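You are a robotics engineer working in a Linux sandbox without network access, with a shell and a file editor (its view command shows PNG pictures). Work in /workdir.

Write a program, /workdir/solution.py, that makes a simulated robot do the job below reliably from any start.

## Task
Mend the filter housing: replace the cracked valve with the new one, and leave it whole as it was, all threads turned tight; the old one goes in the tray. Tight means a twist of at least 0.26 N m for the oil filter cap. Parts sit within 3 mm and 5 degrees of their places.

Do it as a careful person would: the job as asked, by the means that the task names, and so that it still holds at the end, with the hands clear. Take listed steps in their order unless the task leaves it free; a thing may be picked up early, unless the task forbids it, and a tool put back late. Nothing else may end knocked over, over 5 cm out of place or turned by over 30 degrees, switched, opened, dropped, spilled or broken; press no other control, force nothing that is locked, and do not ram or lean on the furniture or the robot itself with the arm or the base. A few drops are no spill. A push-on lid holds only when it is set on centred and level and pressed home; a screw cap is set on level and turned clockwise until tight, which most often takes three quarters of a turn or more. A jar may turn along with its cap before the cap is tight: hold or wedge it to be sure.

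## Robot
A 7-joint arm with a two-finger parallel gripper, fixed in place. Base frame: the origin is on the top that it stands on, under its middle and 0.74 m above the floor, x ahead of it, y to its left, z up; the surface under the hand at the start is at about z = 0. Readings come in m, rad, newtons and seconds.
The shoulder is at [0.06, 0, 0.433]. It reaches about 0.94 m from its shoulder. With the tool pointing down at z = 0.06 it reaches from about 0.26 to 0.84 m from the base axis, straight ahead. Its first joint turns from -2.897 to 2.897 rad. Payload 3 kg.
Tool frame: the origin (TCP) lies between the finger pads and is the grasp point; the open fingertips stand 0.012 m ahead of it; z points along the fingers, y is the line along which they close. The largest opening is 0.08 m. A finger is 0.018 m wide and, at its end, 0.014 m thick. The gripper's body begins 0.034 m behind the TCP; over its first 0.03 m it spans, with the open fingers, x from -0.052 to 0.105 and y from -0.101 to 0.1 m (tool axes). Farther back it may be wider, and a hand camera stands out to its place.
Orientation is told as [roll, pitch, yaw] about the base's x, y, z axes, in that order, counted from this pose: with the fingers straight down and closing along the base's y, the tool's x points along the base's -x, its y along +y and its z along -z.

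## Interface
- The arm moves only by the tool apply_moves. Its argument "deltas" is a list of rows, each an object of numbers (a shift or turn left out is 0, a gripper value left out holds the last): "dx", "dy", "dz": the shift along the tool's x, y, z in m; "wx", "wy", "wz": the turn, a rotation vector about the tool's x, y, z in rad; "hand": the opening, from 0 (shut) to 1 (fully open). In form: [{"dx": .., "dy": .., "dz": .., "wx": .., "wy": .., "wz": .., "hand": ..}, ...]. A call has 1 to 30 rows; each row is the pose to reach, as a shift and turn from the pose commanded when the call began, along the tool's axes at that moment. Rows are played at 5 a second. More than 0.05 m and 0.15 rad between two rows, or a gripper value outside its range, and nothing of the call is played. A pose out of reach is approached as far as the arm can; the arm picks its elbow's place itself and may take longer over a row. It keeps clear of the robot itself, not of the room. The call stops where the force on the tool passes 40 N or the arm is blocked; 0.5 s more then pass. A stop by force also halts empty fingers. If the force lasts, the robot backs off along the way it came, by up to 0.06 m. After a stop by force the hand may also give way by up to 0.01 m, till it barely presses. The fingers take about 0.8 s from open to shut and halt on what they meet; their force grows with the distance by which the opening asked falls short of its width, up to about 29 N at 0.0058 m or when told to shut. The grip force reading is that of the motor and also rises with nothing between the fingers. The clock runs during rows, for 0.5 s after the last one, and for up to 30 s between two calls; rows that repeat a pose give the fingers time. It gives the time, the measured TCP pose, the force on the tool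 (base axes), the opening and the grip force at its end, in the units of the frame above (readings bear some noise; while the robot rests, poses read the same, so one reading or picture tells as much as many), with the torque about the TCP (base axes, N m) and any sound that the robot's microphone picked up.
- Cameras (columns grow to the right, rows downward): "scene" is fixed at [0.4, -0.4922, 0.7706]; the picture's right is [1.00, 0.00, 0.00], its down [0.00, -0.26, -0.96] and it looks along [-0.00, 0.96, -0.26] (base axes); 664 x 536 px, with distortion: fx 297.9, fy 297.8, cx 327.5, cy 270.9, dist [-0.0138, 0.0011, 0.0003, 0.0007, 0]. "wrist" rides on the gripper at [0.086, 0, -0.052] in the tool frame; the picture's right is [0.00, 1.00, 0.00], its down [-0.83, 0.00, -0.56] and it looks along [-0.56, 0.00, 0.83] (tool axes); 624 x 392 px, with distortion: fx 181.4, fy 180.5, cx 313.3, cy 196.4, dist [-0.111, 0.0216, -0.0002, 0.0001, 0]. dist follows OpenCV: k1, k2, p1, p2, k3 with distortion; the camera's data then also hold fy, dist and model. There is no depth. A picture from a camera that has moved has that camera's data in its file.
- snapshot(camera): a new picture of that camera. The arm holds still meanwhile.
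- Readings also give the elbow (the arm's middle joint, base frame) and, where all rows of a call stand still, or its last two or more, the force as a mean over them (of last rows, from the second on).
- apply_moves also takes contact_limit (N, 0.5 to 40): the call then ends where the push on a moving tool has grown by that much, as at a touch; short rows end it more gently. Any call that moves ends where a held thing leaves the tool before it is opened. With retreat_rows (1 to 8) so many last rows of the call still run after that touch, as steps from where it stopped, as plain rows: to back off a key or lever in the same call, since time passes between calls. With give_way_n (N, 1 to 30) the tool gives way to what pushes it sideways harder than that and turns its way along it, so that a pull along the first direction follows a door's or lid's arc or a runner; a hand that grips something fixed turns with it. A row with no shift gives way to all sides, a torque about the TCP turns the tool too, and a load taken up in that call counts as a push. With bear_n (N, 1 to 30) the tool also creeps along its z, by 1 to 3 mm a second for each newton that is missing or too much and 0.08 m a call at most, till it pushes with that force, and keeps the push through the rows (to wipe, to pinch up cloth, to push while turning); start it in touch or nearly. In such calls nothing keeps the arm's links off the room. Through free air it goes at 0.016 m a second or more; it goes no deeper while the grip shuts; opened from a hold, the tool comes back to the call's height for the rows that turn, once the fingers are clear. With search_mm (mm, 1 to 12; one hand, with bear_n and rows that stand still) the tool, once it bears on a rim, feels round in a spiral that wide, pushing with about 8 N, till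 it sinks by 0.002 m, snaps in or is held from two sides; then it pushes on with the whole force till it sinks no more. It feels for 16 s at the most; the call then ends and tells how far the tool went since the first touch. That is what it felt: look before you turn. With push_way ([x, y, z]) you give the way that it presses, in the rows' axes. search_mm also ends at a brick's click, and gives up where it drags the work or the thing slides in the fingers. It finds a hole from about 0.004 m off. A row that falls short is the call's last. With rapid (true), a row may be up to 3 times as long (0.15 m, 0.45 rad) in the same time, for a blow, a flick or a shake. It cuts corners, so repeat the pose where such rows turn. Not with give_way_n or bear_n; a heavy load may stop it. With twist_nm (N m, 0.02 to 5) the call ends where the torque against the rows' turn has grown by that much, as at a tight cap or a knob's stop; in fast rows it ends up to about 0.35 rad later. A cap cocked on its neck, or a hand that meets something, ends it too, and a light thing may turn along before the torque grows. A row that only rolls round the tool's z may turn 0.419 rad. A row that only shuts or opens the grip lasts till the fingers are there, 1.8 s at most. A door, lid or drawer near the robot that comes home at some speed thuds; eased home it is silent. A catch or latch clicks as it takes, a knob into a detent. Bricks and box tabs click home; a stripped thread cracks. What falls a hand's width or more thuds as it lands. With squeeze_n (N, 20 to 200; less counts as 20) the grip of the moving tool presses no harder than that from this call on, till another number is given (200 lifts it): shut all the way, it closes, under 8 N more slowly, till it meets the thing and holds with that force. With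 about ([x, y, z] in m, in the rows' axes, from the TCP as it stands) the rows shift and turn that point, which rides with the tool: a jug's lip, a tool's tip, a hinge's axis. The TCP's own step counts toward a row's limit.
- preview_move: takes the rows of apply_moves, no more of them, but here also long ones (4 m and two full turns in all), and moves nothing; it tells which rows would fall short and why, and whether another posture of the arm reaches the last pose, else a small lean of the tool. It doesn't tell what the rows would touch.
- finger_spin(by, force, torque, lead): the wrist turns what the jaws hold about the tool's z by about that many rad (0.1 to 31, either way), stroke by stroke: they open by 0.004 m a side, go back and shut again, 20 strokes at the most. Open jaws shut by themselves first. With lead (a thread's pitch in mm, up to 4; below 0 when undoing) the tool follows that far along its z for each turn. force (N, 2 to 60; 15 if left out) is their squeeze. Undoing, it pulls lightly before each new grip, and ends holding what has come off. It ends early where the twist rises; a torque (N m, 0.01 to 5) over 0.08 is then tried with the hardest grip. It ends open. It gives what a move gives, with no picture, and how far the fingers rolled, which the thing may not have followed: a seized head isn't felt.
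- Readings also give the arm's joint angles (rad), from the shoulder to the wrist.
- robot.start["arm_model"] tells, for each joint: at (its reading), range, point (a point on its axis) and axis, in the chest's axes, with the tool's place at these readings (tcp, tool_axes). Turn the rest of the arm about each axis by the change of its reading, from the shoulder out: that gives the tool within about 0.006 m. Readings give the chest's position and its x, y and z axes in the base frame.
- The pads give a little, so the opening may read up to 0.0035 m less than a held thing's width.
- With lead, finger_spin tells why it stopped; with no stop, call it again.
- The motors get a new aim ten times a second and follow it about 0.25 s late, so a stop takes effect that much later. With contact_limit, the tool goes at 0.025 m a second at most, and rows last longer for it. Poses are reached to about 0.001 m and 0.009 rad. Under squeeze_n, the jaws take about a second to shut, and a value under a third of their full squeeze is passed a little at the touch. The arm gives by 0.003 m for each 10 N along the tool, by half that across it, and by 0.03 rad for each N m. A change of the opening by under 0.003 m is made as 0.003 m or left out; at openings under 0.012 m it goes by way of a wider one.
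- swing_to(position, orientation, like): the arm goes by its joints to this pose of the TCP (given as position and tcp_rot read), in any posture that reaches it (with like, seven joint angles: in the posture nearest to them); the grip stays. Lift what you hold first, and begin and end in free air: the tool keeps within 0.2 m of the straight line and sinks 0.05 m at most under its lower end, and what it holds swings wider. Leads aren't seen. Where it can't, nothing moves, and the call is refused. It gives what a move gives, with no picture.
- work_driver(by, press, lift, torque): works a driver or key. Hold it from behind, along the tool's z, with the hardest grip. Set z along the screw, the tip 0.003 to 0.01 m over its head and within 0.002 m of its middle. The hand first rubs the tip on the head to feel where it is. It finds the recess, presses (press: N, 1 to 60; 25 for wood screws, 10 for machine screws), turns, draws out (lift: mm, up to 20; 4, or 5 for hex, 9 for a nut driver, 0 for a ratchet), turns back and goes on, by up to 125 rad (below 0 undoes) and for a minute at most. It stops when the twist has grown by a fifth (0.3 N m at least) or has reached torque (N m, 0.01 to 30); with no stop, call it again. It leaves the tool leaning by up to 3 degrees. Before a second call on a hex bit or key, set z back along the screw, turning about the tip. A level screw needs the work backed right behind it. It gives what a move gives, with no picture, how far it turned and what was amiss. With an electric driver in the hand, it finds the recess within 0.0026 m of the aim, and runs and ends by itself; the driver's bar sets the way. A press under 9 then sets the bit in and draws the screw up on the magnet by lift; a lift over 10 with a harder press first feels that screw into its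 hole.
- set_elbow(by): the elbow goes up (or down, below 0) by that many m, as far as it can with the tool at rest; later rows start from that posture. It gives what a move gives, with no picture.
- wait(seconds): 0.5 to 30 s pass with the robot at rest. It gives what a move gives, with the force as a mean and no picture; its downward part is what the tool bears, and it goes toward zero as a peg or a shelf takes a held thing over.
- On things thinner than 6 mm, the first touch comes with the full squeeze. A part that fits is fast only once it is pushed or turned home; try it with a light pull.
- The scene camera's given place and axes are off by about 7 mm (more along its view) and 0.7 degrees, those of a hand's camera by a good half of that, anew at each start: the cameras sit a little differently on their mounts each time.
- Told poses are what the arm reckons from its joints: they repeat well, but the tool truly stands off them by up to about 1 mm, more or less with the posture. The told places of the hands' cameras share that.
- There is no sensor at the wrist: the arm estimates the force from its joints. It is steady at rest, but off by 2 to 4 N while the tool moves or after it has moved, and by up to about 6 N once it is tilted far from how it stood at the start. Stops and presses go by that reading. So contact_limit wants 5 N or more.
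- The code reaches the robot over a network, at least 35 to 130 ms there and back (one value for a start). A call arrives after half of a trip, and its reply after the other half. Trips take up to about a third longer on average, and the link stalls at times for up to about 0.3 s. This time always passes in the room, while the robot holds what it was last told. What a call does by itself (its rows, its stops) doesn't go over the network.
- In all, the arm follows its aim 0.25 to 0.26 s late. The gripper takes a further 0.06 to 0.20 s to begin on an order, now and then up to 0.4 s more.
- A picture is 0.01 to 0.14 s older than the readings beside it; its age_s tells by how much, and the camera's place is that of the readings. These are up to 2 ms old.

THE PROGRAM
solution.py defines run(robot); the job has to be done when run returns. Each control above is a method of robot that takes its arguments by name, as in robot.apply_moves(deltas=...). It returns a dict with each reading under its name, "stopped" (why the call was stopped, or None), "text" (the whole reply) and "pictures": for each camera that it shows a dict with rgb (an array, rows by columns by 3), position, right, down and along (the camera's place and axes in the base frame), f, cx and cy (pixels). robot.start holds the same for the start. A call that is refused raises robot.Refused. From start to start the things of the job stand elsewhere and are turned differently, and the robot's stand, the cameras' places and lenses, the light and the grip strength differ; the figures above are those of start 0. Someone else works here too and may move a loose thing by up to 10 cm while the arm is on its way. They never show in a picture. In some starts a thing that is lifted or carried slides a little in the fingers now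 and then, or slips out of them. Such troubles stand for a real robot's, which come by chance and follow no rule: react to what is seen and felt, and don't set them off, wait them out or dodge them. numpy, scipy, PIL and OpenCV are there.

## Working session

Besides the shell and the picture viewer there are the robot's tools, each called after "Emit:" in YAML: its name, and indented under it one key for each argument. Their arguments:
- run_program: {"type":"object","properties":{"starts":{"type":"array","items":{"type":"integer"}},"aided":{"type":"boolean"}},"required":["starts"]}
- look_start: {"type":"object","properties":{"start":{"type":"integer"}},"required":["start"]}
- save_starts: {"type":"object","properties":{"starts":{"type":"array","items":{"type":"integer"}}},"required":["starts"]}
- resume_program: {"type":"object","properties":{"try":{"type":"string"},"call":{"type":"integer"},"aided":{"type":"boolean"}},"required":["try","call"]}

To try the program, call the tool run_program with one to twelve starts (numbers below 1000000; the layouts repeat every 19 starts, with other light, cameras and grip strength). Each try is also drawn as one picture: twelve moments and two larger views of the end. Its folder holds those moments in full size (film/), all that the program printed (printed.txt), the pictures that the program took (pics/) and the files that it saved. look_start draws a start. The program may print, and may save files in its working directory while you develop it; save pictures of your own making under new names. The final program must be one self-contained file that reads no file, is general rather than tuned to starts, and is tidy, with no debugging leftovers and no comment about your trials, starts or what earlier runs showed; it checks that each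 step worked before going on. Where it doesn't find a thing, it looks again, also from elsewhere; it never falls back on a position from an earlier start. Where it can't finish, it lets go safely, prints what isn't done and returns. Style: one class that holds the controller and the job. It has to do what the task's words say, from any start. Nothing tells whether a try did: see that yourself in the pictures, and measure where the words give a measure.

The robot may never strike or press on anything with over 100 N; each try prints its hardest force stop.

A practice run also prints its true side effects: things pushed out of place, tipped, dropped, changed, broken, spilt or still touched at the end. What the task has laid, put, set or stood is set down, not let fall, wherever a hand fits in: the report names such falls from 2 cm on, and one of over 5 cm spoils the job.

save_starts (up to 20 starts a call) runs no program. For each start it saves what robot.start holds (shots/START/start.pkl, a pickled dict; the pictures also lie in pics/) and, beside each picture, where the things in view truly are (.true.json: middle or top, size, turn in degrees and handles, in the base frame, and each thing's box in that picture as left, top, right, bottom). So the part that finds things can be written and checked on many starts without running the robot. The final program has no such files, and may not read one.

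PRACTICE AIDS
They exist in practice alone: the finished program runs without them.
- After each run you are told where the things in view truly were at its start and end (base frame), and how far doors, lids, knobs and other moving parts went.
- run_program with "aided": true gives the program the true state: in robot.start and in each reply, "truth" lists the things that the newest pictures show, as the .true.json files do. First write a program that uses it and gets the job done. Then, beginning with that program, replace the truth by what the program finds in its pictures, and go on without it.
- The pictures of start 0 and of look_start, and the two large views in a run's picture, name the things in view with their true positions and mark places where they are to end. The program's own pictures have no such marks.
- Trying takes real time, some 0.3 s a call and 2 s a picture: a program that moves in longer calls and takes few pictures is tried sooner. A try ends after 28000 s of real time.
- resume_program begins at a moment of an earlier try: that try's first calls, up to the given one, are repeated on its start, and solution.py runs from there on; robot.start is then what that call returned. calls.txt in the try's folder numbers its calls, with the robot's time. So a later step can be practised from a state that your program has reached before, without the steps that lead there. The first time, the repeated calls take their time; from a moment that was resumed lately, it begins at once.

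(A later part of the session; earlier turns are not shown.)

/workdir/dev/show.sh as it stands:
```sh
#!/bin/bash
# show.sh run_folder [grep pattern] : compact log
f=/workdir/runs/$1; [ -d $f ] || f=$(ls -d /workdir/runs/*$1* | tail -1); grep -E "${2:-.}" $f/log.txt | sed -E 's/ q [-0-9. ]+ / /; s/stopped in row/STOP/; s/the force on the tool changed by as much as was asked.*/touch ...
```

```bash
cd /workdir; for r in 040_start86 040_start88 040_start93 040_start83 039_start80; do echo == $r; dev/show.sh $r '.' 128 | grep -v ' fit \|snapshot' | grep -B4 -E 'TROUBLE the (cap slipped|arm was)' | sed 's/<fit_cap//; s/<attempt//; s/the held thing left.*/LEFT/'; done
```

```text
== 040_start86
257 set_fingers<shut_on<take t540 p -110.9 -166.4 112.8 F 0 -1 1 Tz0.03 gap23.8 
258 set_fingers<shut_on<take t540 p -110.9 -166.4 112.8 F 1 -1 1 Tz0.03 gap23.8 
259 move<rise<hang_cap t542 p -111.4 -166.2 134.8 F 0 -2 -2 Tz-0.13 gap23.8 
260 move<carry<hang_cap t543 p -97.8 -146.8 134.7 F -0 -0 0 Tz-0.01 gap23.8 STOP 4: the force on the tool passed its limit at 40
   TROUBLE the arm was stopped: STOP 4: the force on the tool passed its limit at 40 N (the readings are from after the stop); t
--
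287 set_fingers<shut_on<take t596 p -97.5 -148.3 113.6 F -1 -1 0 Tz-0.26 gap23.8 
288 set_fingers<shut_on<take t596 p -97.4 -148.3 113.6 F -1 -1 -0 Tz-0.27 gap23.8 
289 move<rise<hang_cap t598 p -97.6 -148.1 135.0 F 1 -0 -2 Tz-0.41 gap23.8 
290 move<travel<carry t600 p -98.3 -147.9 256.6 F -0 0 -1 Tz-0.36 gap0.0 STOP 7: LEFT
   TROUBLE the cap slipped out of the fingers
--
320 feel<take<hang_cap t655 p -96.3 -147.4 113.7 F -1 -0 1 Tz-0.08 gap44.9 
321 set_fingers<shut_on<take t656 p -96.3 -147.4 113.6 F -1 -0 1 Tz-0.08 gap23.8 
322 set_fingers<shut_on<take t657 p -96.3 -147.4 113.6 F -1 -0 1 Tz-0.08 gap23.8 
323 move<rise<hang_cap t658 p -96.0 -147.8 135.6 F -0 -0 -1 Tz-0.55 gap0.0 STOP 3: LEFT
   TROUBLE the cap slipped out of the fingers
== 040_start88
262 feel<take<hang_cap t519 p -150.2 -125.1 113.4 F -0 -0 -0 Tz0.15 gap44.7 
263 set_fingers<shut_on<take t521 p -150.2 -125.2 113.2 F -0 -0 -0 Tz0.12 gap23.7 
264 set_fingers<shut_on<take t521 p -150.2 -125.1 113.2 F -1 -0 -0 Tz0.13 gap23.7 
265 move<rise<hang_cap t523 p -150.2 -125.2 134.6 F -2 -0 -1 Tz0.14 gap0.0 STOP 3: LEFT
   TROUBLE the cap slipped out of the fingers
== 040_start93
368 feel<take<hang_cap t824 p -129.2 -125.6 115.2 F 0 -1 -1 Tz0.07 gap45.1 
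369 set_fingers<shut_on<take t825 p -129.2 -125.7 115.1 F 1 -1 -1 Tz0.06 gap23.7 
370 set_fingers<shut_on<take t826 p -129.2 -125.7 115.1 F 0 -1 -1 Tz0.07 gap23.7 
371 move<rise<hang_cap t827 p -129.6 -125.7 137.5 F 2 0 -1 Tz0.00 gap0.0 STOP 3: LEFT
   TROUBLE the cap slipped out of the fingers
== 040_start83
269 set_fingers<shut_on<take t562 p 170.9 108.9 113.7 F -1 -1 1 Tz0.11 gap23.7 
270 set_fingers<shut_on<take t563 p 170.8 109.0 113.7 F -1 -1 1 Tz0.11 gap23.7 
271 move<rise<hang_cap t564 p 170.3 108.4 135.6 F -2 0 -2 Tz-0.13 gap23.7 
272 move<travel<carry t565 p 169.7 108.7 201.2 F -1 -1 0 Tz-0.14 gap0.0 STOP 4: LEFT
   TROUBLE the cap slipped out of the fingers
== 039_start80
364 feel<take<hang_cap t741 p 11.0 140.7 113.4 F 1 -0 -0 Tz-0.05 gap45.4 
365 set_fingers<shut_on<take t743 p 11.0 140.7 113.4 F 1 -0 -0 Tz-0.05 gap23.8 
366 set_fingers<shut_on<take t744 p 11.0 140.7 113.4 F 1 -0 -0 Tz-0.04 gap23.8 
367 move<travel<hang_cap t745 p 9.8 140.1 218.1 F 0 -1 2 Tz-0.09 gap0.0 STOP 6: LEFT
   TROUBLE the cap slipped out of the fingers
--
394 feel<take<hang_cap t792 p 9.3 139.7 113.1 F -0 -0 2 Tz0.05 gap45.0 
395 set_fingers<shut_on<take t793 p 9.4 139.7 113.2 F 0 0 1 Tz-0.13 gap23.8 
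396 set_fingers<shut_on<take t794 p 9.4 139.7 113.2 F -0 0 0 Tz-0.13 gap23.8 
397 move<travel<hang_cap t795 p 8.7 139.2 180.4 F -0 1 0 Tz-0.15 gap0.0 STOP 4: LEFT
   TROUBLE the cap slipped out of the fingers
--
523 feel<take<hang_cap t1012 p 54.8 109.1 113.2 F 1 -0 2 Tz-0.06 gap45.1 
524 set_fingers<shut_on<take t1014 p 54.9 109.1 113.3 F 0 -0 2 Tz-0.03 gap23.8 
525 set_fingers<shut_on<take t1015 p 54.9 109.1 113.3 F 0 0 2 Tz-0.02 gap23.8 
526 move<travel<hang_cap t1016 p 54.8 109.6 186.1 F -0 -0 1 Tz-0.39 gap0.0 STOP 4: LEFT
   TROUBLE the cap slipped out of the fingers
```

```bash
cd /workdir; ls; wc -l dev/geo.py dev/job.py
```

```text
dev
pics
runs
shots
solution.py
start0
tmp
  385 dev/geo.py
 1116 dev/job.py
 1501 total
```

```bash
cd /workdir; sed -n 1,520p dev/job.py
```

```text
# ---------------------------------------------------------------- the job

class Trouble(Exception):
    """A step didn't go as it should."""


class NoRoom(Trouble):
    """No pose was found in which the hand is clear of everything."""


class FilterMender:
    PITCH = 0.003
    HEX_GRIP = 0.1135
    ELEMENT_GRIP = 0.078
    VALVE_GRASP = grasp_at(0.085, 0, -70, 0.005)
    GIVE = 0.0003
    LOOKOUTS = (((0.14, 0.02, 0.32, -90), (0.14, 0.04, 0.33, 90)), ((0.0, -0.1, 0.3, 0), (0.26, -0.04, 0.3, 0)),
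                ((-0.05, -0.12, 0.3, 90), (0.2, 0.12, 0.33, 0)))

    def __init__(self, robot):
        self.robot = robot
        self.reply = robot.start
        self.frame = np.eye(4)
        self.mount = np.eye(4)
        self.aim = self.tool
        self.held = self.grasp = self.held_gap = self.lost = None
        self.ruled_out, self.reserved = [], []
        self.arm = SimpleNamespace(tool=self.tool, **{name: np.array(robot.start['arm_model'][name])
                                                      for name in ('at', 'range', 'point', 'axis')})
        self.arm.point += robot.start['chest position']
        self.shoulder, elbow, wrist = self.arm.point[[1, 3, 5]]
        self.arm_length = np.linalg.norm(elbow - self.shoulder) + np.linalg.norm(wrist - elbow)
        self.roll_range = np.degrees(self.arm.range[6])

        def thing(name, solids, **more):
            return SimpleNamespace(name=name, solids=solids, pose=None, yaw=0, **more)

        self.tray = thing('tray', TRAY, pattern=TRAY_PATTERN, period=180, least=0.38)
        self.holder = thing('holder', HOLDER, pattern=HOLDER_PATTERN, period=180, least=0.45)
        self.leaflet = thing('leaflet', LEAFLET, pattern=LEAFLET_PATTERN, period=360, least=0.9)
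        self.cap = thing('cap', CAP, seat=shift(z=0.048), length=0.116, girth=0.068, rests=((0.0145, 0.039), (0.085, 0.0335)),
                         slant=grasp_at(0.08, 0, -45, 0.005), width=0.024, opening=0.045, tones=[DARK],
                         standing=standing_pattern(0.036, 0.1), lying=lying_pattern(0.05, 0.035, 'dark'))
        self.element = thing('element', ELEMENT, seat=shift(z=0.046), length=0.092, girth=0.054, rests=((0, 0.027), (0.092, 0.027)),
                             slant=grasp_at(0.07, 0, -45, 0.004), width=0.053, opening=0.08, tones=[DARK, BROWN],
                             standing=standing_pattern(0.027, 0.092), lying=lying_pattern(0.046, 0.027, 'dark', 'brown'))
        valve = dict(seat=shift(z=0.028), length=0.1, girth=0.018, rests=((0.016, 0.016), (0.098, 0.009)),
                     slant=self.VALVE_GRASP, opening=0.04, standing=None)
        self.old = thing('old valve', VALVE, tones=[BROWN_ON_RED, BROWN, BROWN_ON_DARK], lying=valve_pattern('brown'), **valve)
        self.new = thing('new valve', VALVE, tones=[WHITE], lying=valve_pattern('white'), **valve)
        self.things = [self.tray, self.holder, self.leaflet, self.cap, self.element, self.old, self.new]

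    # ------------------------------------------------------------ readings

    @property
    def tool(self):
        pose = shift(*self.reply['position'])
        pose[:3, :3] = Rotation.from_euler('xyz', self.reply['tcp_rot']).as_matrix()
        return np.linalg.inv(self.frame) @ pose @ DOWN

    @property
    def gap(self):
        return self.reply['finger_gap']

    @property
    def load(self):
        """Where the held part is."""
        return self.tool @ np.linalg.inv(self.grasp)

    def heard(self, sound):
        return any(line.startswith('heard') and sound in line for line in self.reply['text'].splitlines())

    def set_frame(self, frame):
        self.aim = np.linalg.inv(frame) @ self.frame @ self.aim
        self.frame = frame

    # ------------------------------------------------------------ moves

    def play(self, poses, hand=None, **options):
        """Send the tool through poses; tells whether it was stopped on the way."""
        for first in range(0, len(poses), 23):
            rows = []
            for pose in poses[first:first + 23]:
                step = np.linalg.inv(self.aim) @ pose
                numbers = np.r_[step[:3, 3], Rotation.from_matrix(step[:3, :3]).as_rotvec()]
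                rows.append(dict(zip(('dx', 'dy', 'dz', 'wx', 'wy', 'wz'), numbers.tolist())))
                if hand is not None:
                    rows[-1]['hand'] = hand
            self.reply = self.robot.apply_moves(deltas=rows, **options)
            stopped, short = self.reply['stopped'], 'out of reach' in self.reply['text']
            self.aim = self.tool if stopped or short else pose
            if 'bear_n' in options:
                self.aim = shift(z=-self.GIVE * max(self.reply['contact_force'][2], 0)) @ self.tool
            self.check_hold()
            if stopped:
                return True
            if short and (np.array(apart(self.tool, pose)) > (0.005, 3)).any():
                self.ruled_out.append(poses[-1])
                raise Trouble('a pose was out of reach')
        return False

    def check_hold(self):
        if self.held and self.gap < self.held_gap - min(0.005, 0.6 * self.held_gap):
            self.lost, self.held = (self.held, self.load), None
            self.lost[0].pose = None
            raise Trouble(f'the {self.lost[0].name} slipped out of the fingers')

    def easy_yaw(self, pose):
        """The hand's yaw at which the wrist is in the middle of its range."""
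        return heading(pose[:3, 3] - moved(np.linalg.inv(self.frame), self.shoulder)) - self.roll_range.mean()

    def attitude(self, pose):
        """A tool pose's yaw, counted the way that the wrist can turn, and its lean."""
        *_, sine, cosine = Rotation.from_matrix((pose @ DOWN)[:3, :3]).as_quat()
        middle = self.easy_yaw(pose)
        yaw = middle + (2 * heading((cosine, sine)) - middle + 180) % 360 - 180
        return yaw, Rotation.from_matrix((turn('z', -yaw) @ pose @ DOWN)[:3, :3]).as_rotvec()

    def path(self, start, goal, step, angle=0.13):
        (yaw, lean), (goal_yaw, goal_lean) = self.attitude(start), self.attitude(goal)
        way = goal[:3, 3] - start[:3, 3]
        swing = np.radians(abs(goal_yaw - yaw)) + np.linalg.norm(goal_lean - lean)
        count = int(np.ceil(max(np.linalg.norm(way) / step, swing / angle, 1)))
        return [shift(*start[:3, 3] + share * way) @ turn('z', yaw + share * (goal_yaw - yaw))
                @ twist(lean + share * (goal_lean - lean)) @ DOWN for share in np.arange(1, count + 1) / count]

    def move(self, goal, step=0.035):
        """A straight move through free air; on the way down it ends at a light touch."""
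        careful = {'contact_limit': 14} if goal[2, 3] < self.tool[2, 3] - 0.003 else {}
        stopped = self.play(self.path(self.tool, goal, 0.005 if careful else step) + [goal], **careful)
        self.aim = self.tool
        if stopped:
            self.ruled_out.append(goal)
            raise Trouble('the arm was stopped: ' + self.reply['stopped'])

    def pose_at(self, angles):
        """The tool's pose at the given joint angles."""
        pose = np.linalg.inv(self.frame)
        for point, axis, change in zip(self.arm.point, self.arm.axis, angles - self.arm.at):
            pose = pose @ shift(*point) @ twist(axis * change) @ shift(*-point)
        return pose @ self.arm.tool

    def posture(self, pose):
        """Joint angles that reach a pose with the elbow upright and the wrist not wound up."""
        outward = np.radians(heading(moved(self.frame, pose[:3, 3]) - self.shoulder))
        roll = np.radians(self.roll_range.mean() + self.easy_yaw(pose) - self.attitude(pose)[0])
        plain = np.clip([outward, 0.5, 0, 2.0, 0, 0.7, roll], *self.arm.range.T)

        def misses(angles):
            step = np.linalg.inv(pose) @ self.pose_at(angles)
            return np.r_[step[:3, 3], 0.3 * Rotation.from_matrix(step[:3, :3]).as_rotvec(),
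                         (angles - plain) * [0.001, 0.001, 0.02, 0.001, 0.006, 0.001, 0.001]]

        return least_squares(misses, plain, bounds=self.arm.range.T, xtol=1e-3).x

    def route(self, start, goal, fineness=1):
        """Joint angles and poses in short stages from a posture to a pose, all at that pose's height.

        A load is kept on the straight line wherever the arm reaches it.
        """
        end, origin = self.posture(goal), self.pose_at(start)[:3, 3]
        stages = []
        for share in np.linspace(0, 1, fineness * int(np.abs(end - start)[:6].max() / 0.4 + 1), endpoint=False):
            angles = start + share * (end - start)
            pose = self.pose_at(angles)
            straight = at_height(goal[2, 3], shift(*origin + share * (goal[:3, 3] - origin) - pose[:3, 3]) @ pose)
            stages.append((angles, straight if self.held and self.within_reach(straight) else at_height(goal[2, 3], pose)))
        return stages + [(end, goal)]

    def swing(self, goal):
        """Go across to a pose by the joints, so as to arrive in the upright posture."""
        for angles, pose in self.route(np.array(self.reply['joint angles']), goal)[1:]:
            told = self.frame @ pose
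            try:
                self.reply = self.robot.swing_to(position=told[:3, 3].tolist(), like=angles.tolist(),
                                                 orientation=Rotation.from_matrix((told @ DOWN)[:3, :3]).as_euler('xyz').tolist())
            except self.robot.Refused:
                self.move(pose, 0.02)
            self.aim = self.tool
            self.check_hold()
            if self.reply['stopped']:
                raise Trouble('the arm was stopped: ' + self.reply['stopped'])

    def rise(self, by, step=0.02):
        self.move(shift(z=by) @ self.tool, step)

    def free_way(self, poses, opening=0):
        """Whether the hand and its load keep well clear of everything at these poses."""
        solids, margin = self.obstacles(self.held), 0.018 if self.held else 0.03
        load = self.held and moved(np.linalg.inv(self.grasp), surface(self.held.solids))
        return all(self.clearance(pose, max(self.gap, opening), solids, load, floor=margin, leeway=1) > margin for pose in poses)

    def travel(self, goal, opening=None):
        """Go up as far as is needed to clear everything, swing across, and go down to the goal."""
        for _ in range(3):
            start = self.tool
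            for height in np.arange(min(max(start[2, 3], goal[2, 3]), 0.4), 0.42, 0.012):
                higher = height > start[2, 3] + 0.002
                angles = self.posture(at_height(height, start)) if higher else np.array(self.reply['joint angles'])
                if self.free_way((pose for _, pose in self.route(angles, at_height(height, goal), 12)), opening or 0):
                    break
            if not higher:
                break
            self.move(at_height(height, start), 0.02)
        self.swing(at_height(height, goal))
        if opening is not None and abs(opening - self.gap) > 0.002:
            self.set_fingers(opening)
        if height > goal[2, 3] + 0.002:
            self.move(goal)

    def low_stretch(self, end, other):
        """How far toward another pose a load that is low at one end of its way can stay so."""
        way, reached = (other[:3, 3] - end[:3, 3]) * [1, 1, 0], end
        if (end @ np.linalg.inv(self.grasp))[2, 3] < 0.065:
            for length in np.arange(0.01, min(np.linalg.norm(way), 0.12), 0.01):
                pose = shift(*length * unit(way)) @ end
                if not (self.within_reach(pose) and self.free_way([pose])):
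                    break
                reached = pose
        return reached

    def carry(self, goal):
        """Travel with the load, which is kept low over the table where the way is free."""
        via = self.low_stretch(goal, self.tool)
        onward = self.low_stretch(self.tool, via)
        if apart(self.tool, onward)[0] > 0.015:
            self.move(onward, 0.012)
        self.travel(via)
        if via is not goal:
            self.move(goal, 0.012)

    def feel(self, goal, step=0.001):
        """Go to the goal gently; tells whether something was touched on the way."""
        return self.play(self.path(self.aim, goal, step), contact_limit=6)

    def press(self, force, search=None, rock=0.0, pushes=8):
        """Push straight down till the tool sinks no more; tells whether something was heard to snap in.

        It may first feel round for an opening (search, in mm), or rock the part round a small circle.
        """
        options, snapped = {'search_mm': search} if search else {}, False
        circle = [shift(rock * np.cos(angle), rock * np.sin(angle)) for angle in np.linspace(0, 2 * np.pi, 9)]
        for _ in range(1 if search else pushes):
            before = self.tool[2, 3]
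            self.play([step @ self.aim for step in circle] + [self.aim], bear_n=force, push_way=(-self.aim[2, :3]).tolist(), **options)
            snapped |= self.heard('snap')
            if self.tool[2, 3] > before - 0.0005:
                break
        return snapped

    def set_fingers(self, opening, squeeze=200):
        for count in range(5):
            before = self.gap
            self.play([self.aim], opening / 0.08, squeeze_n=squeeze)
            if abs(self.gap - opening) < 0.001 or (count and abs(self.gap - before) < 0.0004):
                return

    def shut_on(self, part, grasp, width, squeeze=200):
        """Shut the fingers; tells whether they hold something as wide as the part."""
        self.set_fingers(0, squeeze)
        if not -0.0028 < self.gap - width < 0.0015:
            return False
        self.held, self.grasp, self.held_gap = part, grasp, self.gap
        return True

    def let_go(self, opening):
        if self.held:
            self.held.pose, self.held = self.load, None
        self.set_fingers(min(opening, 0.08))

    def probe(self, highest, lowest):
        """Feel with shut fingers for the top of what stands on the housing's axis, and stay on it."""
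        self.travel(hand_at(0, 0, highest + 0.02, 60), 0)
        self.feel(hand_at(0, 0, lowest + 0.012, 60))
        return self.tool[2, 3] - 0.0125

    # ------------------------------------------------------------ room and reach

    def obstacles(self, *but):
        solids = HOUSING + placed(STAND, np.linalg.inv(self.frame))
        for thing in self.things:
            if thing.pose is not None and not any(thing is other for other in but):
                solids = solids + placed(thing.solids, thing.pose)
        return solids

    def wrist(self, pose):
        """The way from the shoulder to the wrist joint, and balls (middles, radii) that cover the links around it."""
        shoulder = moved(np.linalg.inv(self.frame), self.shoulder)
        flange = moved(pose, [0, 0, -0.21])
        forearm = unit(flange - (shoulder + 0.35 * (flange - shoulder) * [1, 1, 0] + [0, 0, 0.25]))
        side = unit(np.cross(forearm, pose[:3, 2]))
        joint = flange - 0.088 * np.cross(pose[:3, 2], side)
        middles = [moved(pose, [0, 0, -0.14]), flange, moved(pose, [0, 0, -0.25]), joint, joint + 0.08 * side,
                   joint + 0.07 * side - 0.1 * forearm, joint - 0.2 * forearm]
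        return joint - shoulder, np.array(middles), np.array([0.05, 0.06, 0.05, 0.06, 0.05, 0.055, 0.07])

    def within_reach(self, pose):
        spare_roll = np.ptp(self.roll_range) / 2 - abs(self.attitude(pose)[0] - self.easy_yaw(pose))
        out = self.wrist(pose)[0]
        failed = any(np.linalg.norm(pose[:2, 3] - other[:2, 3]) < 0.025 and apart(pose, other)[1] < 8
                     for other in self.ruled_out)
        return not failed and spare_roll > 15 and np.hypot(*out[:2]) > 0.225 and np.linalg.norm(out) < self.arm_length - 0.009

    def clearance(self, pose, opening, solids, load=None, floor=0.001, leeway=3):
        """The room around the hand; below zero where it would touch.  That around the fingers counts leeway times."""
        fingers, palm = moved(pose, finger_points(opening)), moved(pose, PALM)
        if load is not None:
            palm = np.r_[palm, moved(pose, load)]
        if fingers[:, 2].min() < floor:
            return -1.0
        _, middles, radii = self.wrist(pose)
        near = [s for s in solids if (s.planes @ pose[:, 3]).max() < 0.2]
        return min(leeway * distance(fingers, near).min(), distance(palm, near).min(), palm[:, 2].min(),
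                   (np.minimum(distance(middles, solids), middles[:, 2]) - radii).min())

    def room_at(self, pose, opening, solids):
        """The room for the hand at a pose; it counts as less where the arm would be folded up or a joint near its end."""
        if not self.within_reach(pose):
            return -1.0
        room = min(self.clearance(pose, opening, solids), 0.003 + (np.hypot(*self.wrist(pose)[0][:2]) - 0.225) / 4)
        if room > -0.004 and pose[2, 2] > -0.99:
            room = min(room, 0.1 * np.abs(self.arm.range.T - self.posture(pose)).min() - 0.008)
        return room

    @staticmethod
    def choose(options, room, enough, least, what, check=lambda option: True):
        """Of the options that pass the check, the first with enough room, else the roomiest."""
        tight = []
        for option in options:
            found = room(option)
            if found >= enough and check(option):
                return option
            if least < found < enough:
                tight.append((found, option))
        for _, option in sorted(tight, key=lambda pair: -pair[0]):
            if check(option):
                return option
        raise NoRoom(f'there is no room {what}')

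    # ------------------------------------------------------------ seeing

    def picture(self, camera='wrist'):
        view = read_picture(self.robot.snapshot(camera=camera)['pictures'][camera], camera == 'wrist')
        view.pose = np.linalg.inv(self.frame) @ view.told @ (self.mount if view.on_hand else np.eye(4))
        return view

    def lookout(self, x, y, z, yaw):
        """A pose for a picture from above, with the yaw as near to the given one as the wrist allows."""
        easy = self.easy_yaw(shift(x, y, z))
        return hand_at(x, y, z, easy + np.clip((yaw - easy + 180) % 360 - 180, -145, 145))

    def picture_from(self, pose, opening=None):
        self.travel(pose, opening)
        return self.picture()

    def housing_guesses(self, view, centre, half, step):
        grid = plan_grid(centre, half, step)
        found = match([view], grid, HOUSING_PATTERN, np.arange(0, 360, 1000 * step), placed(ROBOT, np.linalg.inv(self.frame)))
        return peaks(grid, *found, 2, 0.12)

    def calibrate(self, overview):
        """Fit the housing's place and the camera's true seat on the hand to views from all round."""
        views = [overview]
        for spot in ((0, 0, 0.22, 90), (0.1, 0, 0.22, 0), (0, -0.02, 0.22, -90), (0.14, 0.02, 0.31, -90)):
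            self.move(self.lookout(*spot))
            views.append(self.picture())

        def corrected(numbers):
            return self.frame @ shift(*numbers[:2]) @ twist([0, 0, numbers[2]]), nudge(numbers[3:])

        def model(numbers, view):
            frame, mount = corrected(numbers)
            return np.eye(4), np.linalg.inv(frame) @ view.told @ mount

        screens = placed(CAP, self.cap.seat) + [PIPE, box((0.046, 0.128), (-0.037, 0.037), (0, 0.0545))]
        numbers, share = fit_outlines(views, [([PLATE], (-0.34, -0.33, -0.33)), ([COOLER_TOP], (0.34, 0.33, 0.33))], model,
                                      np.array([0.01, 0.01, 0.05, 0.005, 0.005, 0.007, 0.008, 0.008, 0.008]),
                                      (14, 10, 7, 5, 4, 3, 2), screens)
        if share < 0.6:
            return False
        frame, self.mount = corrected(numbers)
        self.set_frame(frame)
        for view in views:
            view.pose = np.linalg.inv(self.frame) @ view.told @ self.mount
        for part in (self.cap, self.element, self.old):
            part.pose = part.seat
        self.find_furniture(views)
        self.find_part(self.new, views)
        return True

    def screens(self, *but):
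        """What is tall enough to hide things."""
        return [s for s in self.obstacles(*but) + placed(ROBOT[2:], np.linalg.inv(self.frame)) if s.corners[:, 2].max() > 0.04]

    def backdrop(self, part, height):
        """What a part, with its middle at a height, doesn't stand out against."""
        if part is self.new:
            return [] if self.leaflet.pose is None else placed(LEAFLET, self.leaflet.pose @ shift(y=0.012))
        if part is self.old and height > 0.025:
            return []
        return self.obstacles(part, self.leaflet, self.tray, self.new)

    def locate(self, thing, views):
        """Find the tray, holder or leaflet; once it is known, follow it in case it has been pushed aside."""
        grid, yaws = plan_grid((0.12, 0.05), 0.42, 0.004), np.arange(0, thing.period, 2)
        if thing.pose is not None:
            grid, yaws = plan_grid(thing.pose[:3, 3], 0.36, 0.003), heading(thing.pose[:3, 0]) + np.arange(-40, 41, 2)
        scores, turns = match(views, grid, thing.pattern, yaws, self.screens(self.leaflet))
        if thing.pose is not None:
            away = np.linalg.norm(grid - thing.pose[:3, 3], axis=-1)
            scores -= np.where(away < 0.14, 0.5 * away, np.inf)
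        score, pose = peaks(grid, scores, turns, 1, 0)[0]
        if score > thing.least:
            thing.pose = pose

    def find_furniture(self, views):
        for thing in (self.leaflet, self.tray, self.holder):
            self.locate(thing, views)

    def tray_holds_valve(self, view):
        self.locate(self.tray, [view])
        grid = plan_grid(self.tray.pose[:3, 3], 0.2, 0.002)
        x, y, _ = np.moveaxis(moved(np.linalg.inv(self.tray.pose), grid), -1, 0)
        brown = looks(view, grid, 0.013, self.screens())['brown'][band(0.075, 0.05, -1, 0)(x, y)]
        return np.nansum(brown) * 0.002 ** 2 > 3e-4

    def resting(self, part, flat):
        """The pose of a part that lies on its side, with its middle at a place and heading on the table."""
        low = [s for s in self.obstacles(part) if s.corners[:, 2].max() < 0.01]

        def height(along, radius):
            rim = moved(flat, [(along - part.length / 2, y, 0.001) for y in (-0.004, 0, 0.004)])
            return radius + max([0] + [s.corners[:, 2].max() for s in low if distance(rim, [s]).min() < 0])

        foot, head = part.rests
        slope = np.degrees(np.arctan2(height(*foot) - height(*head), head[0] - foot[0]))
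        return flat @ shift(foot[0] - part.length / 2, 0, height(*foot)) @ turn('y', 90 + slope) @ shift(z=-foot[0])

    def fit_part(self, part, views, pose, reaches, aloft=False):
        """Adjust a part's place and heading, if aloft also its height and lean, till its outline fits.

        Gives the share of the outline that fits, and the pose.
        """
        middle = moved(pose, [0, 0, part.length / 2])
        free = np.eye(6)[[0, 1, 2, 3, 4, 5] if aloft else [0, 1, 5] if on_its_side(pose) else [0, 1]]
        screens, backdrop = self.screens(part), self.backdrop(part, middle[2])

        def place(numbers):
            return shift(*middle) @ nudge(numbers @ free) @ shift(*-middle) @ pose

        numbers, share = max((fit_outlines(views, [(part.solids, tone)], lambda numbers, view: (place(numbers), view.pose),
                                           free @ [0.005, 0.005, 0.008, 0.15, 0.15, 0.1], reaches, screens, backdrop)
                              for tone in part.tones), key=lambda fit: fit[1])
        return share, place(numbers)

    def still_there(self, part, views):
        """Whether a part is seen where it was; its pose is refined if so."""
        share, pose = self.fit_part(part, views, part.pose, (4, 3, 2))
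        if share < 0.55 or np.linalg.norm(moved(pose, AXIS) - moved(part.pose, AXIS), axis=1).max() > 0.005:
            return False
        part.pose = pose
        return True

    def guesses(self, part, views, pattern, yaws, lift=0.0):
        """The places and headings at which a pattern, lifted off the table by so much, matches best."""
        grid = plan_grid((0.1, 0.0), 0.38, 0.0025)
        pattern = [(look, height + lift, *rest) for look, height, *rest in pattern]
        scores, turns = match(views, grid, pattern, yaws, () if lift else self.screens(part))
        scores[distance(grid + [0, 0, 0.012 + 1.2 * lift], self.obstacles(part)) < 0.003] = -np.inf
        return [flat for score, flat in peaks(grid, scores, turns, 2 if lift else 4, 0.04) if score > 0.45]

    def sightings(self, part, views):
        """The poses in which a loose part may stand or lie on the table, each with the share of its outline seen there."""
        if part.standing:
            for flat in self.guesses(part, views, part.standing, [0]):
                yield self.fit_part(part, views, flat @ turn('z', part.yaw), (6, 4, 2))
        for flat in self.guesses(part, views, part.lying, range(0, 360, 6)):
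            share, pose = max((self.fit_part(part, views, self.resting(part, flat @ turn('z', way)), (6, 4, 2)) for way in (0, 180)),
                              key=lambda fit: fit[0])
            pose = self.resting(part, shift(*moved(pose, [0, 0, part.length / 2])[:2]) @ turn('z', heading(pose[:3, 2])))
            yield share - 0.2 * (distance(moved(pose, surface(part.solids)), HOUSING).min() < -0.004), pose

    def sightings_aloft(self, part, views):
        """Those in which it may hang askew on what stands in the housing or, a valve, lie across the housing."""
        if part.standing:
            poses = [shift(z=0.125) @ turn('z', way) @ turn('y', lean) @ turn('z', part.yaw - way)
                     for lean, way in [(0, 0), *product([20], range(0, 360, 60))]]
        else:
            poses = (shift(z=lift) @ self.resting(part, flat @ turn('z', way)) for lift in (0.052, 0.035, 0.018)
                     for flat in self.guesses(part, views, part.lying, range(0, 360, 6), lift) for way in (0, 180))
        for pose in poses:
            share, pose = self.fit_part(part, views, pose, (14, 10, 6, 4, 3, 2) if part.standing else (8, 6, 4, 3, 2), aloft=True)
            if distance(moved(pose, surface(part.solids)), self.obstacles(part, self.leaflet)).min() < 0.02 * bool(part.standing) + 0.003:
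                yield share - 0.1, pose

    def find_part(self, part, views, aloft=False):
        """Look for a loose part all over the table, if aloft also on the housing; tells whether it was found."""
        best = 0.55
        for share, pose in chain(self.sightings(part, views), self.sightings_aloft(part, views) if aloft else ()):
            if share > best:
                best, part.pose = share, pose
            if best > 0.75:
                break
        return best > 0.55

    def survey(self, spots):
        """Pictures from above, taken at those of the spots (place and yaw) that are within reach."""
        yaw = self.attitude(self.tool)[0]
        poses = sorted((self.lookout(*spot) for spot in spots), key=lambda pose: abs(self.attitude(pose)[0] - yaw))
        return [self.picture_from(pose) for pose in poses if self.within_reach(pose)]

    def take_stock(self):
        """Look over the table from above and follow whatever has been moved."""
        views = self.survey(self.LOOKOUTS[0])
        self.find_furniture(views)
        for part in (self.cap, self.element, self.new):
            if part.pose is not None and part is not self.held and not self.on_housing(part):
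                self.still_there(part, views) or self.find_part(part, views)
```

```bash
cd /workdir; sed -n 520,860p dev/job.py
```

```text
                self.still_there(part, views) or self.find_part(part, views)
        return views

    def look_for(self, part, last_held=None):
        """Look for a part from above, and again from elsewhere till it is seen.

        One that was last held over the housing may have dropped back onto it, which is found by touch.
        """
        part.pose = None
        views = self.take_stock() + self.survey(self.LOOKOUTS[1])
        if self.find_part(part, views, aloft=True):
            return
        if last_held is not None and np.hypot(*last_held[:2, 3]) < 0.03:
            top = part.seat[2, 3] + part.length
            height = self.probe(last_held[2, 3] + part.length + 0.005, top - 0.006)
            self.rise(0.02)
            if height > top - 0.003:
                part.pose = shift(z=height - top) @ part.seat @ turn('z', part.yaw)
                return
        if not self.find_part(part, views + self.survey(self.LOOKOUTS[2]), aloft=True):
            raise Trouble(f'the {part.name} was not found')

    # ------------------------------------------------------------ handling

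    def take(self, part, plan):
        """Pick a loose part up; plan(part) gives the grasp, the opening and the width to expect."""
        misses = 0
        for _ in range(8):
            just_found = part.pose is None
            if just_found:
                self.look_for(part)
            try:
                grasp, opening, width = plan(part)
            except NoRoom:
                if not self.make_room(part, plan):
                    raise
                continue
            if not self.still_there(part, [self.picture_from(self.above(part, grasp, 0.085), opening)]) and not just_found:
                part.pose = None
                continue
            goal = part.pose @ grasp
            self.move(self.above(part, grasp, 0.025))
            if self.feel(self.above(part, grasp, 0.004), 0.002) or self.feel(goal):
                self.rise(0.0012)
            if self.tool[2, 3] < goal[2, 3] + 0.004 and self.shut_on(part, grasp, width):
                return
            self.let_go(opening)
            self.move(self.above(part, grasp, 0.05))
            self.ruled_out.append(goal)
            misses += 1
            if part is self.cap and not on_its_side(part.pose):
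                part.pose = part.pose @ turn('z', -15 * misses * (-1) ** misses)
                part.yaw = heading(part.pose[:3, 0])
        raise Trouble(f'the {part.name} could not be gripped')

    @staticmethod
    def above(part, grasp, by):
        """The hand's pose on its way to a grasp: straight above a lying part, along the axis of an upright one."""
        return shift(z=by) @ part.pose @ grasp if on_its_side(part.pose) else part.pose @ shift(z=by) @ grasp

    def make_room(self, part, plan):
        """Stand the cap or element elsewhere if it is in the way of a grasp; tells whether one was."""
        parked = [(other, other.pose) for other in (self.element, self.cap)
                  if other is not part and other.pose is not None and other.pose[2, 3] < 0.01 and not on_its_side(other.pose)]
        if not parked or len(self.reserved) > 3:
            return False
        try:
            for other, _ in parked:
                other.pose = None
            grasp, opening, _ = plan(part)
        finally:
            for other, pose in parked:
                other.pose = pose
        blocking = [other for other, pose in parked if self.clearance(part.pose @ grasp, opening, placed(other.solids, pose)) < 0.006]
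        self.reserved.append(part.pose @ grasp)
        try:
            for other in blocking:
                self.take(other, self.top_grasp)
                self.park()
        finally:
            self.reserved.pop()
        return bool(blocking)

    def set_down(self, pose, opening):
        """Carry the held part to a pose and lower it till it rests."""
        part, goal = self.held, pose @ self.grasp
        self.carry(shift(z=0.022) @ goal)
        if not self.feel(shift(z=0.006) @ goal, 0.002) and not self.feel(shift(z=-0.012) @ goal):
            raise Trouble(f'nothing was felt under the {part.name}')
        self.let_go(opening)
        part.pose = pose
        self.rise(0.04)

    def top_grasp(self, part):
        """A roomy grasp from above on the cap's hexagon or on the element, with its opening and width."""
        solids, pose = self.obstacles(part), part.pose
        if on_its_side(pose):
            raise Trouble(f'the {part.name} has toppled')
        along, pitch = (self.HEX_GRIP, 60) if part is self.cap else (self.ELEMENT_GRIP, 15)
        yaws = sorted(range(0, 360, pitch), key=lambda yaw: abs(self.attitude(pose @ grasp_at(along, yaw))[0] - self.easy_yaw(pose)))
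        grasps = [grasp_at(along + 0.0001 * abs(tilt), yaw, tilt) for tilt in (0, 15, -15, 28, -28, 40, -40) for yaw in yaws]
        return self.choose(grasps, lambda grasp: self.room_at(pose @ grasp, part.opening, solids), 0.012, 0.002,
                           f'to grip the {part.name}'), part.opening, part.width

    def parking_spot(self, part, grasp):
        """Where the cap or element can stand, clear of the places where the hand has yet to handle a valve."""
        solids, points = self.obstacles(part), surface(part.solids)
        hands = []
        if not self.on_housing(self.new):
            valves = [self.seat_pose(self.old, self.VALVE_GRASP), self.lying_pose(self.old, self.VALVE_GRASP, self.tray_spots())]
            hands = self.reserved + [pose @ self.VALVE_GRASP for pose in valves + [self.new.pose] if pose is not None]

        def room(spot):
            free, body = distance(moved(spot, points), solids).min(), placed(part.solids, spot)
            for hand in hands:
                if free > 0.003:
                    free = min(free, self.clearance(hand, 0.04, body, floor=-1))
            return min(free, hand_room(turned(spot))) if free > 0.003 else -1

        def hand_room(pose):
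            return min(self.room_at(pose @ grasp, 0.08, solids), 0.013)

        def turned(spot):
            return max((spot @ turn('z', yaw - self.attitude(grasp)[0]) for yaw in (0, 45, 90, 135, -45, -90, 180, -135)),
                       key=hand_room)

        return turned(self.choose(PARKING, room, 0.013, 0.003, f'to put the {part.name} down',
                                  lambda spot: self.leaves_room(part, spot)))

    def leaves_room(self, part, pose):
        """Whether what has yet to come off the housing can be put down once a part is at a pose."""
        before, part.pose = part.pose, pose
        try:
            if self.on_housing(self.old):
                if self.on_housing(self.cap):
                    self.parking_spot(self.cap, grasp_at(self.HEX_GRIP))
                elif self.on_housing(self.element):
                    self.parking_spot(self.element, grasp_at(self.ELEMENT_GRIP))
            return True
        except NoRoom:
            return False
        finally:
            part.pose = before

    def park(self):
        part = self.held
        self.set_down(self.parking_spot(part, self.grasp), self.held_gap + 0.024)
        part.yaw = heading(part.pose[:3, 0])

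    def seat_pose(self, part, grasp):
        """A part's seated pose, turned so that the hand has room."""
        solids = self.obstacles(part, self.held, *filter(self.on_housing, self.things))
        poses = [part.seat @ turn('z', yaw - self.attitude(grasp)[0]) for yaw in (90, 75, 105, 60, 120, 30, 0, -30, -60, -90, 150, 180)]
        if part is self.cap:
            poses = [part.seat @ turn('z', yaw) for yaw in (0, 180, 60, -60, 120, -120)]
        return self.choose(poses, lambda pose: self.room_at(pose @ grasp, part.opening, solids), 0.012, 0.004, 'to work at the seat')

    @staticmethod
    def deepest(pose, grasps, opening, width, floor=0.0012):
        """Those grasps on a lying valve that reach deep enough with the fingertips above the floor."""
        for grasp in grasps:
            back = max((floor - moved(pose @ grasp, finger_points(opening))[:, 2].min()) / -(pose @ grasp)[2, 2], 0.002)
            if back < 0.0085:
                yield grasp @ shift(z=-back), opening, width

    def roomy_grasp(self, part, options, least):
        solids = self.obstacles(part) + placed(part.solids[1:2], part.pose)
        return self.choose(options, lambda option: self.room_at(part.pose @ option[0], option[1], solids), 0.012, least,
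                           f'to grip the {part.name}')

    def any_grasp(self, part, at_a_pinch=True):
        """A way to pick up a lying part: across its body; a valve also by its flange's faces, beside or above the tube."""
        if part.solids is not VALVE:
            grasps = (grasp_at(share * part.length, around, tilt, part.girth / 2 - 0.023, spin) for tilt, around, share, spin in product(
                (-90, -70, -110), (0, 15, -15, 30, -30), (0.5, 0.35, 0.65, 0.25, 0.75), (0, 180)))
            return self.roomy_grasp(part, [(grasp, 0.08, part.girth) for grasp in grasps], -0.002)
        options = []
        for opening, arounds in ((0.034, [0]), (0.028, [0]), (0.027, [10, -10, 18, -18])):
            grasps = (grasp_at(along, around, tilt, 0, spin) for along, around, tilt, spin in product(
                (0.05, 0.04, 0.065, 0.033, 0.085), arounds, (-90, -75, -105, -60, -120), (0, 180)))
            options += self.deepest(part.pose, grasps, opening, part.girth)
        pinches = list(product((0, 15, -15, 30, -30, 45, -45), (90, 270)))
        lowest = moved(part.pose, [0, 0, 0.016])[2] - 0.013
        options += self.deepest(part.pose, (grasp_at(0.016, around, -90, 0, spin) @ shift(x=side) for around, spin in pinches
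                                            for side in (0.0192, -0.0192)), 0.016, 0.004, lowest)
        try:
            return self.roomy_grasp(part, options, 0.003)
        except NoRoom:
            if not at_a_pinch:
                raise
        options += [(grasp_at(0.016, around, -90, 0.0225, spin), 0.018, 0.004) for around, spin in pinches]
        return self.roomy_grasp(part, options, -0.004)

    def slanting_grasp(self, part, least=0.001):
        """The grasp near a lying part's head that also suits it upright; the element is alike at both ends."""
        if part is self.element:
            part.pose = max(part.pose, part.pose @ shift(z=part.length) @ turn('x', 180),
                            key=lambda pose: self.room_at(pose @ part.slant, 0.08, self.obstacles(part)))
        if part.solids is not VALVE:
            return self.roomy_grasp(part, [(part.slant, 0.08, part.girth)], least)
        return self.roomy_grasp(part, [option for opening in (0.036, 0.029) for option in self.deepest(
            part.pose, (grasp_at(0.085, 0, tilt) for tilt in (-70, -75)), opening, part.girth)], least)

    def tray_spots(self):
        if self.tray.pose is None:
            raise Trouble('the tray was not found')
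        return [self.tray.pose @ turn('z', yaw) @ shift(x, 0) for x in (0, -0.01) for yaw in (180, 0, 150, 330, 210, 30, 90, 270)]

    def lying_pose(self, part, grasp, spots):
        """A part's pose at the first of the spots (place and heading) where it and the hand have room."""
        solids = self.obstacles(part, self.held)
        walls = [s for s in solids if s.corners[:, 2].max() > 0.005]
        points = surface(part.solids)

        def room(pose):
            free = distance(moved(pose, points), walls).min()
            for hand in [grasp] if part is self.old else [grasp, part.slant]:
                if free > 0.002:
                    free = min(free, self.room_at(shift(z=0.005 * (part.solids is VALVE)) @ pose @ hand, min(2 * part.girth, 0.08), solids))
            return free

        return self.choose((self.resting(part, spot) for spot in spots), room, 0.012, 0.002, f'to lay the {part.name} down',
                           lambda pose: part is not self.new or self.leaves_room(part, pose))

    def place_in_tray(self):
        """Carry the old valve over the tray, see that the tray is still there, and give the valve's pose in it."""
        for _ in range(4):
            before = self.tray.pose
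            above = shift(z=0.12) @ self.lying_pose(self.old, self.grasp, self.tray_spots()) @ self.grasp
            self.locate(self.tray, [self.picture_from(above)])
            if apart(self.tray.pose, before)[0] < 0.012:
                break
        return self.lying_pose(self.old, self.grasp, self.tray_spots())

    def lay_down(self):
        """Lay the held part down: the old valve in the tray, any other where its slanting grasp has room."""
        part = self.held
        self.grasp = turn('z', 180 - heading(-self.grasp[:3, 2])) @ self.grasp
        self.set_down(self.place_in_tray() if part is self.old else self.lying_pose(part, self.grasp, BENCH), self.held_gap + 0.014)

    def lay_handy(self, part, at_a_pinch=True):
        """Lay a part where it can be taken with its slanting grasp, unless it lies so already."""
        if part.pose is None:
            self.look_for(part)
        with suppress(NoRoom):
            self.slanting_grasp(part, 0.008)
            return
        self.take(part, partial(self.any_grasp, at_a_pinch=at_a_pinch))
        self.rise(0.03)
        self.lay_down()

    def stand_up(self, part):
        """See to it that the loose cap or element stands on the table."""
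        if part.pose is None:
            self.look_for(part)
        if on_its_side(part.pose):
            self.lay_handy(part)
            self.take(part, self.slanting_grasp)
            self.park()
        elif part.pose[2, 3] > 0.01:
            self.take(part, self.top_grasp)
            self.move(self.above(part, self.grasp, 0.025), 0.004)
            self.park()

    def push_home(self, part):
        """Check by touch that a part is down on its seat, and push it with the fingertips if it isn't."""
        top = part.seat[2, 3] + part.length
        height = self.probe(top + 0.025, top - 0.006)
        if height > top + 0.0012:
            self.press(28)
            self.rise(0.01)
            height = self.probe(height + 0.002, top - 0.006)
        self.rise(0.02)
        if abs(height - top) > 0.002:
            part.pose = shift(z=height - top) @ part.seat if height > top else None
            raise Trouble(f'the {part.name} is not down on its seat')
        part.pose = part.seat

    def lift_clear(self):
        """Lift the held cap or element straight up off the housing."""
        self.rise(max(0.156 - self.load[2, 3], 0), 0.012)

    def raised(self, part, pose=None):
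        """How far a part is above its seat, at a pose or as it is held."""
        return (self.load if pose is None else pose)[2, 3] - part.seat[2, 3]

    @staticmethod
    def on_housing(part):
        return part.pose is not None and np.linalg.norm(moved(part.pose, AXIS)[:, :2], axis=1).max() < 0.01

    # ------------------------------------------------------------ the cap's thread

    def grip_cap(self, height, way, squeeze=200):
        """Grip the cap on the housing by a pair of flats, with the wrist wound back for half a turn that way."""
        wanted = self.easy_yaw(np.eye(4)) - 15 - 90 * way
        for more in (0, 15, 30, 45):
            flats = heading(self.cap.pose[:3, 0]) + more
            grasp = grasp_at(self.HEX_GRIP, 60 * round((wanted - flats) / 60))
            goal = shift(z=height) @ turn('z', flats) @ grasp
            if np.linalg.norm(self.tool[:3, 3] - goal[:3, 3]) > 0.005:
                self.travel(shift(z=0.03) @ goal, self.cap.opening)
            self.move(goal)
            if self.shut_on(self.cap, grasp, self.cap.width, squeeze):
                return
            self.let_go(self.cap.opening)
        raise Trouble('the cap could not be gripped')

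    def screw(self, degrees, pace, **options):
        """Turn the held cap along its thread, so many degrees a row; above zero undoes it."""
        angles = np.linspace(0, degrees, int(np.ceil(abs(degrees) / pace)) + 1)[1:]
        return self.play([shift(z=angle / 360 * self.PITCH) @ turn('z', angle) @ self.aim
                          for angle in np.r_[angles, degrees]], **options)

    def unscrew_cap(self, height):
        """Undo the cap half a turn at a time, till it follows a light pull."""
        for stroke in range(14):
            self.grip_cap(height, 1)
            start, gentle = self.tool, 12 * (stroke == 0)
            if (gentle and self.screw(gentle, 2)) or self.screw(180 - gentle, 7.4):
                raise Trouble('the cap does not turn')
            middle, before = (start[:2, 3] + self.tool[:2, 3]) / 2, self.tool[2, 3]
            height += before - start[2, 3]
            self.play([shift(z=0.003) @ self.aim] * 3)
            if self.tool[2, 3] > before + 0.0018:
                return
            self.play([shift(z=-0.003) @ self.aim])
            self.let_go(self.cap.opening)
            self.set_frame(self.frame @ shift(*np.clip(middle, -0.002, 0.002)))
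        raise Trouble('the cap does not come off')

    def screw_cap_down(self, height):
        """Do the cap up half a turn at a time; a light grip slips before the thread can strip."""
        home = self.cap.seat[2, 3]
        for _ in range(14):
            self.grip_cap(height, -1, 22)
            start = self.tool
            self.play([shift(z=-0.001) @ self.aim])
            stiff = self.screw(-180, 4 if height < home + 0.003 else 7.4, twist_nm=0.45)
            height += self.tool[2, 3] - start[2, 3]
            tight = stiff and self.tighten()
            self.let_go(self.cap.opening)
```

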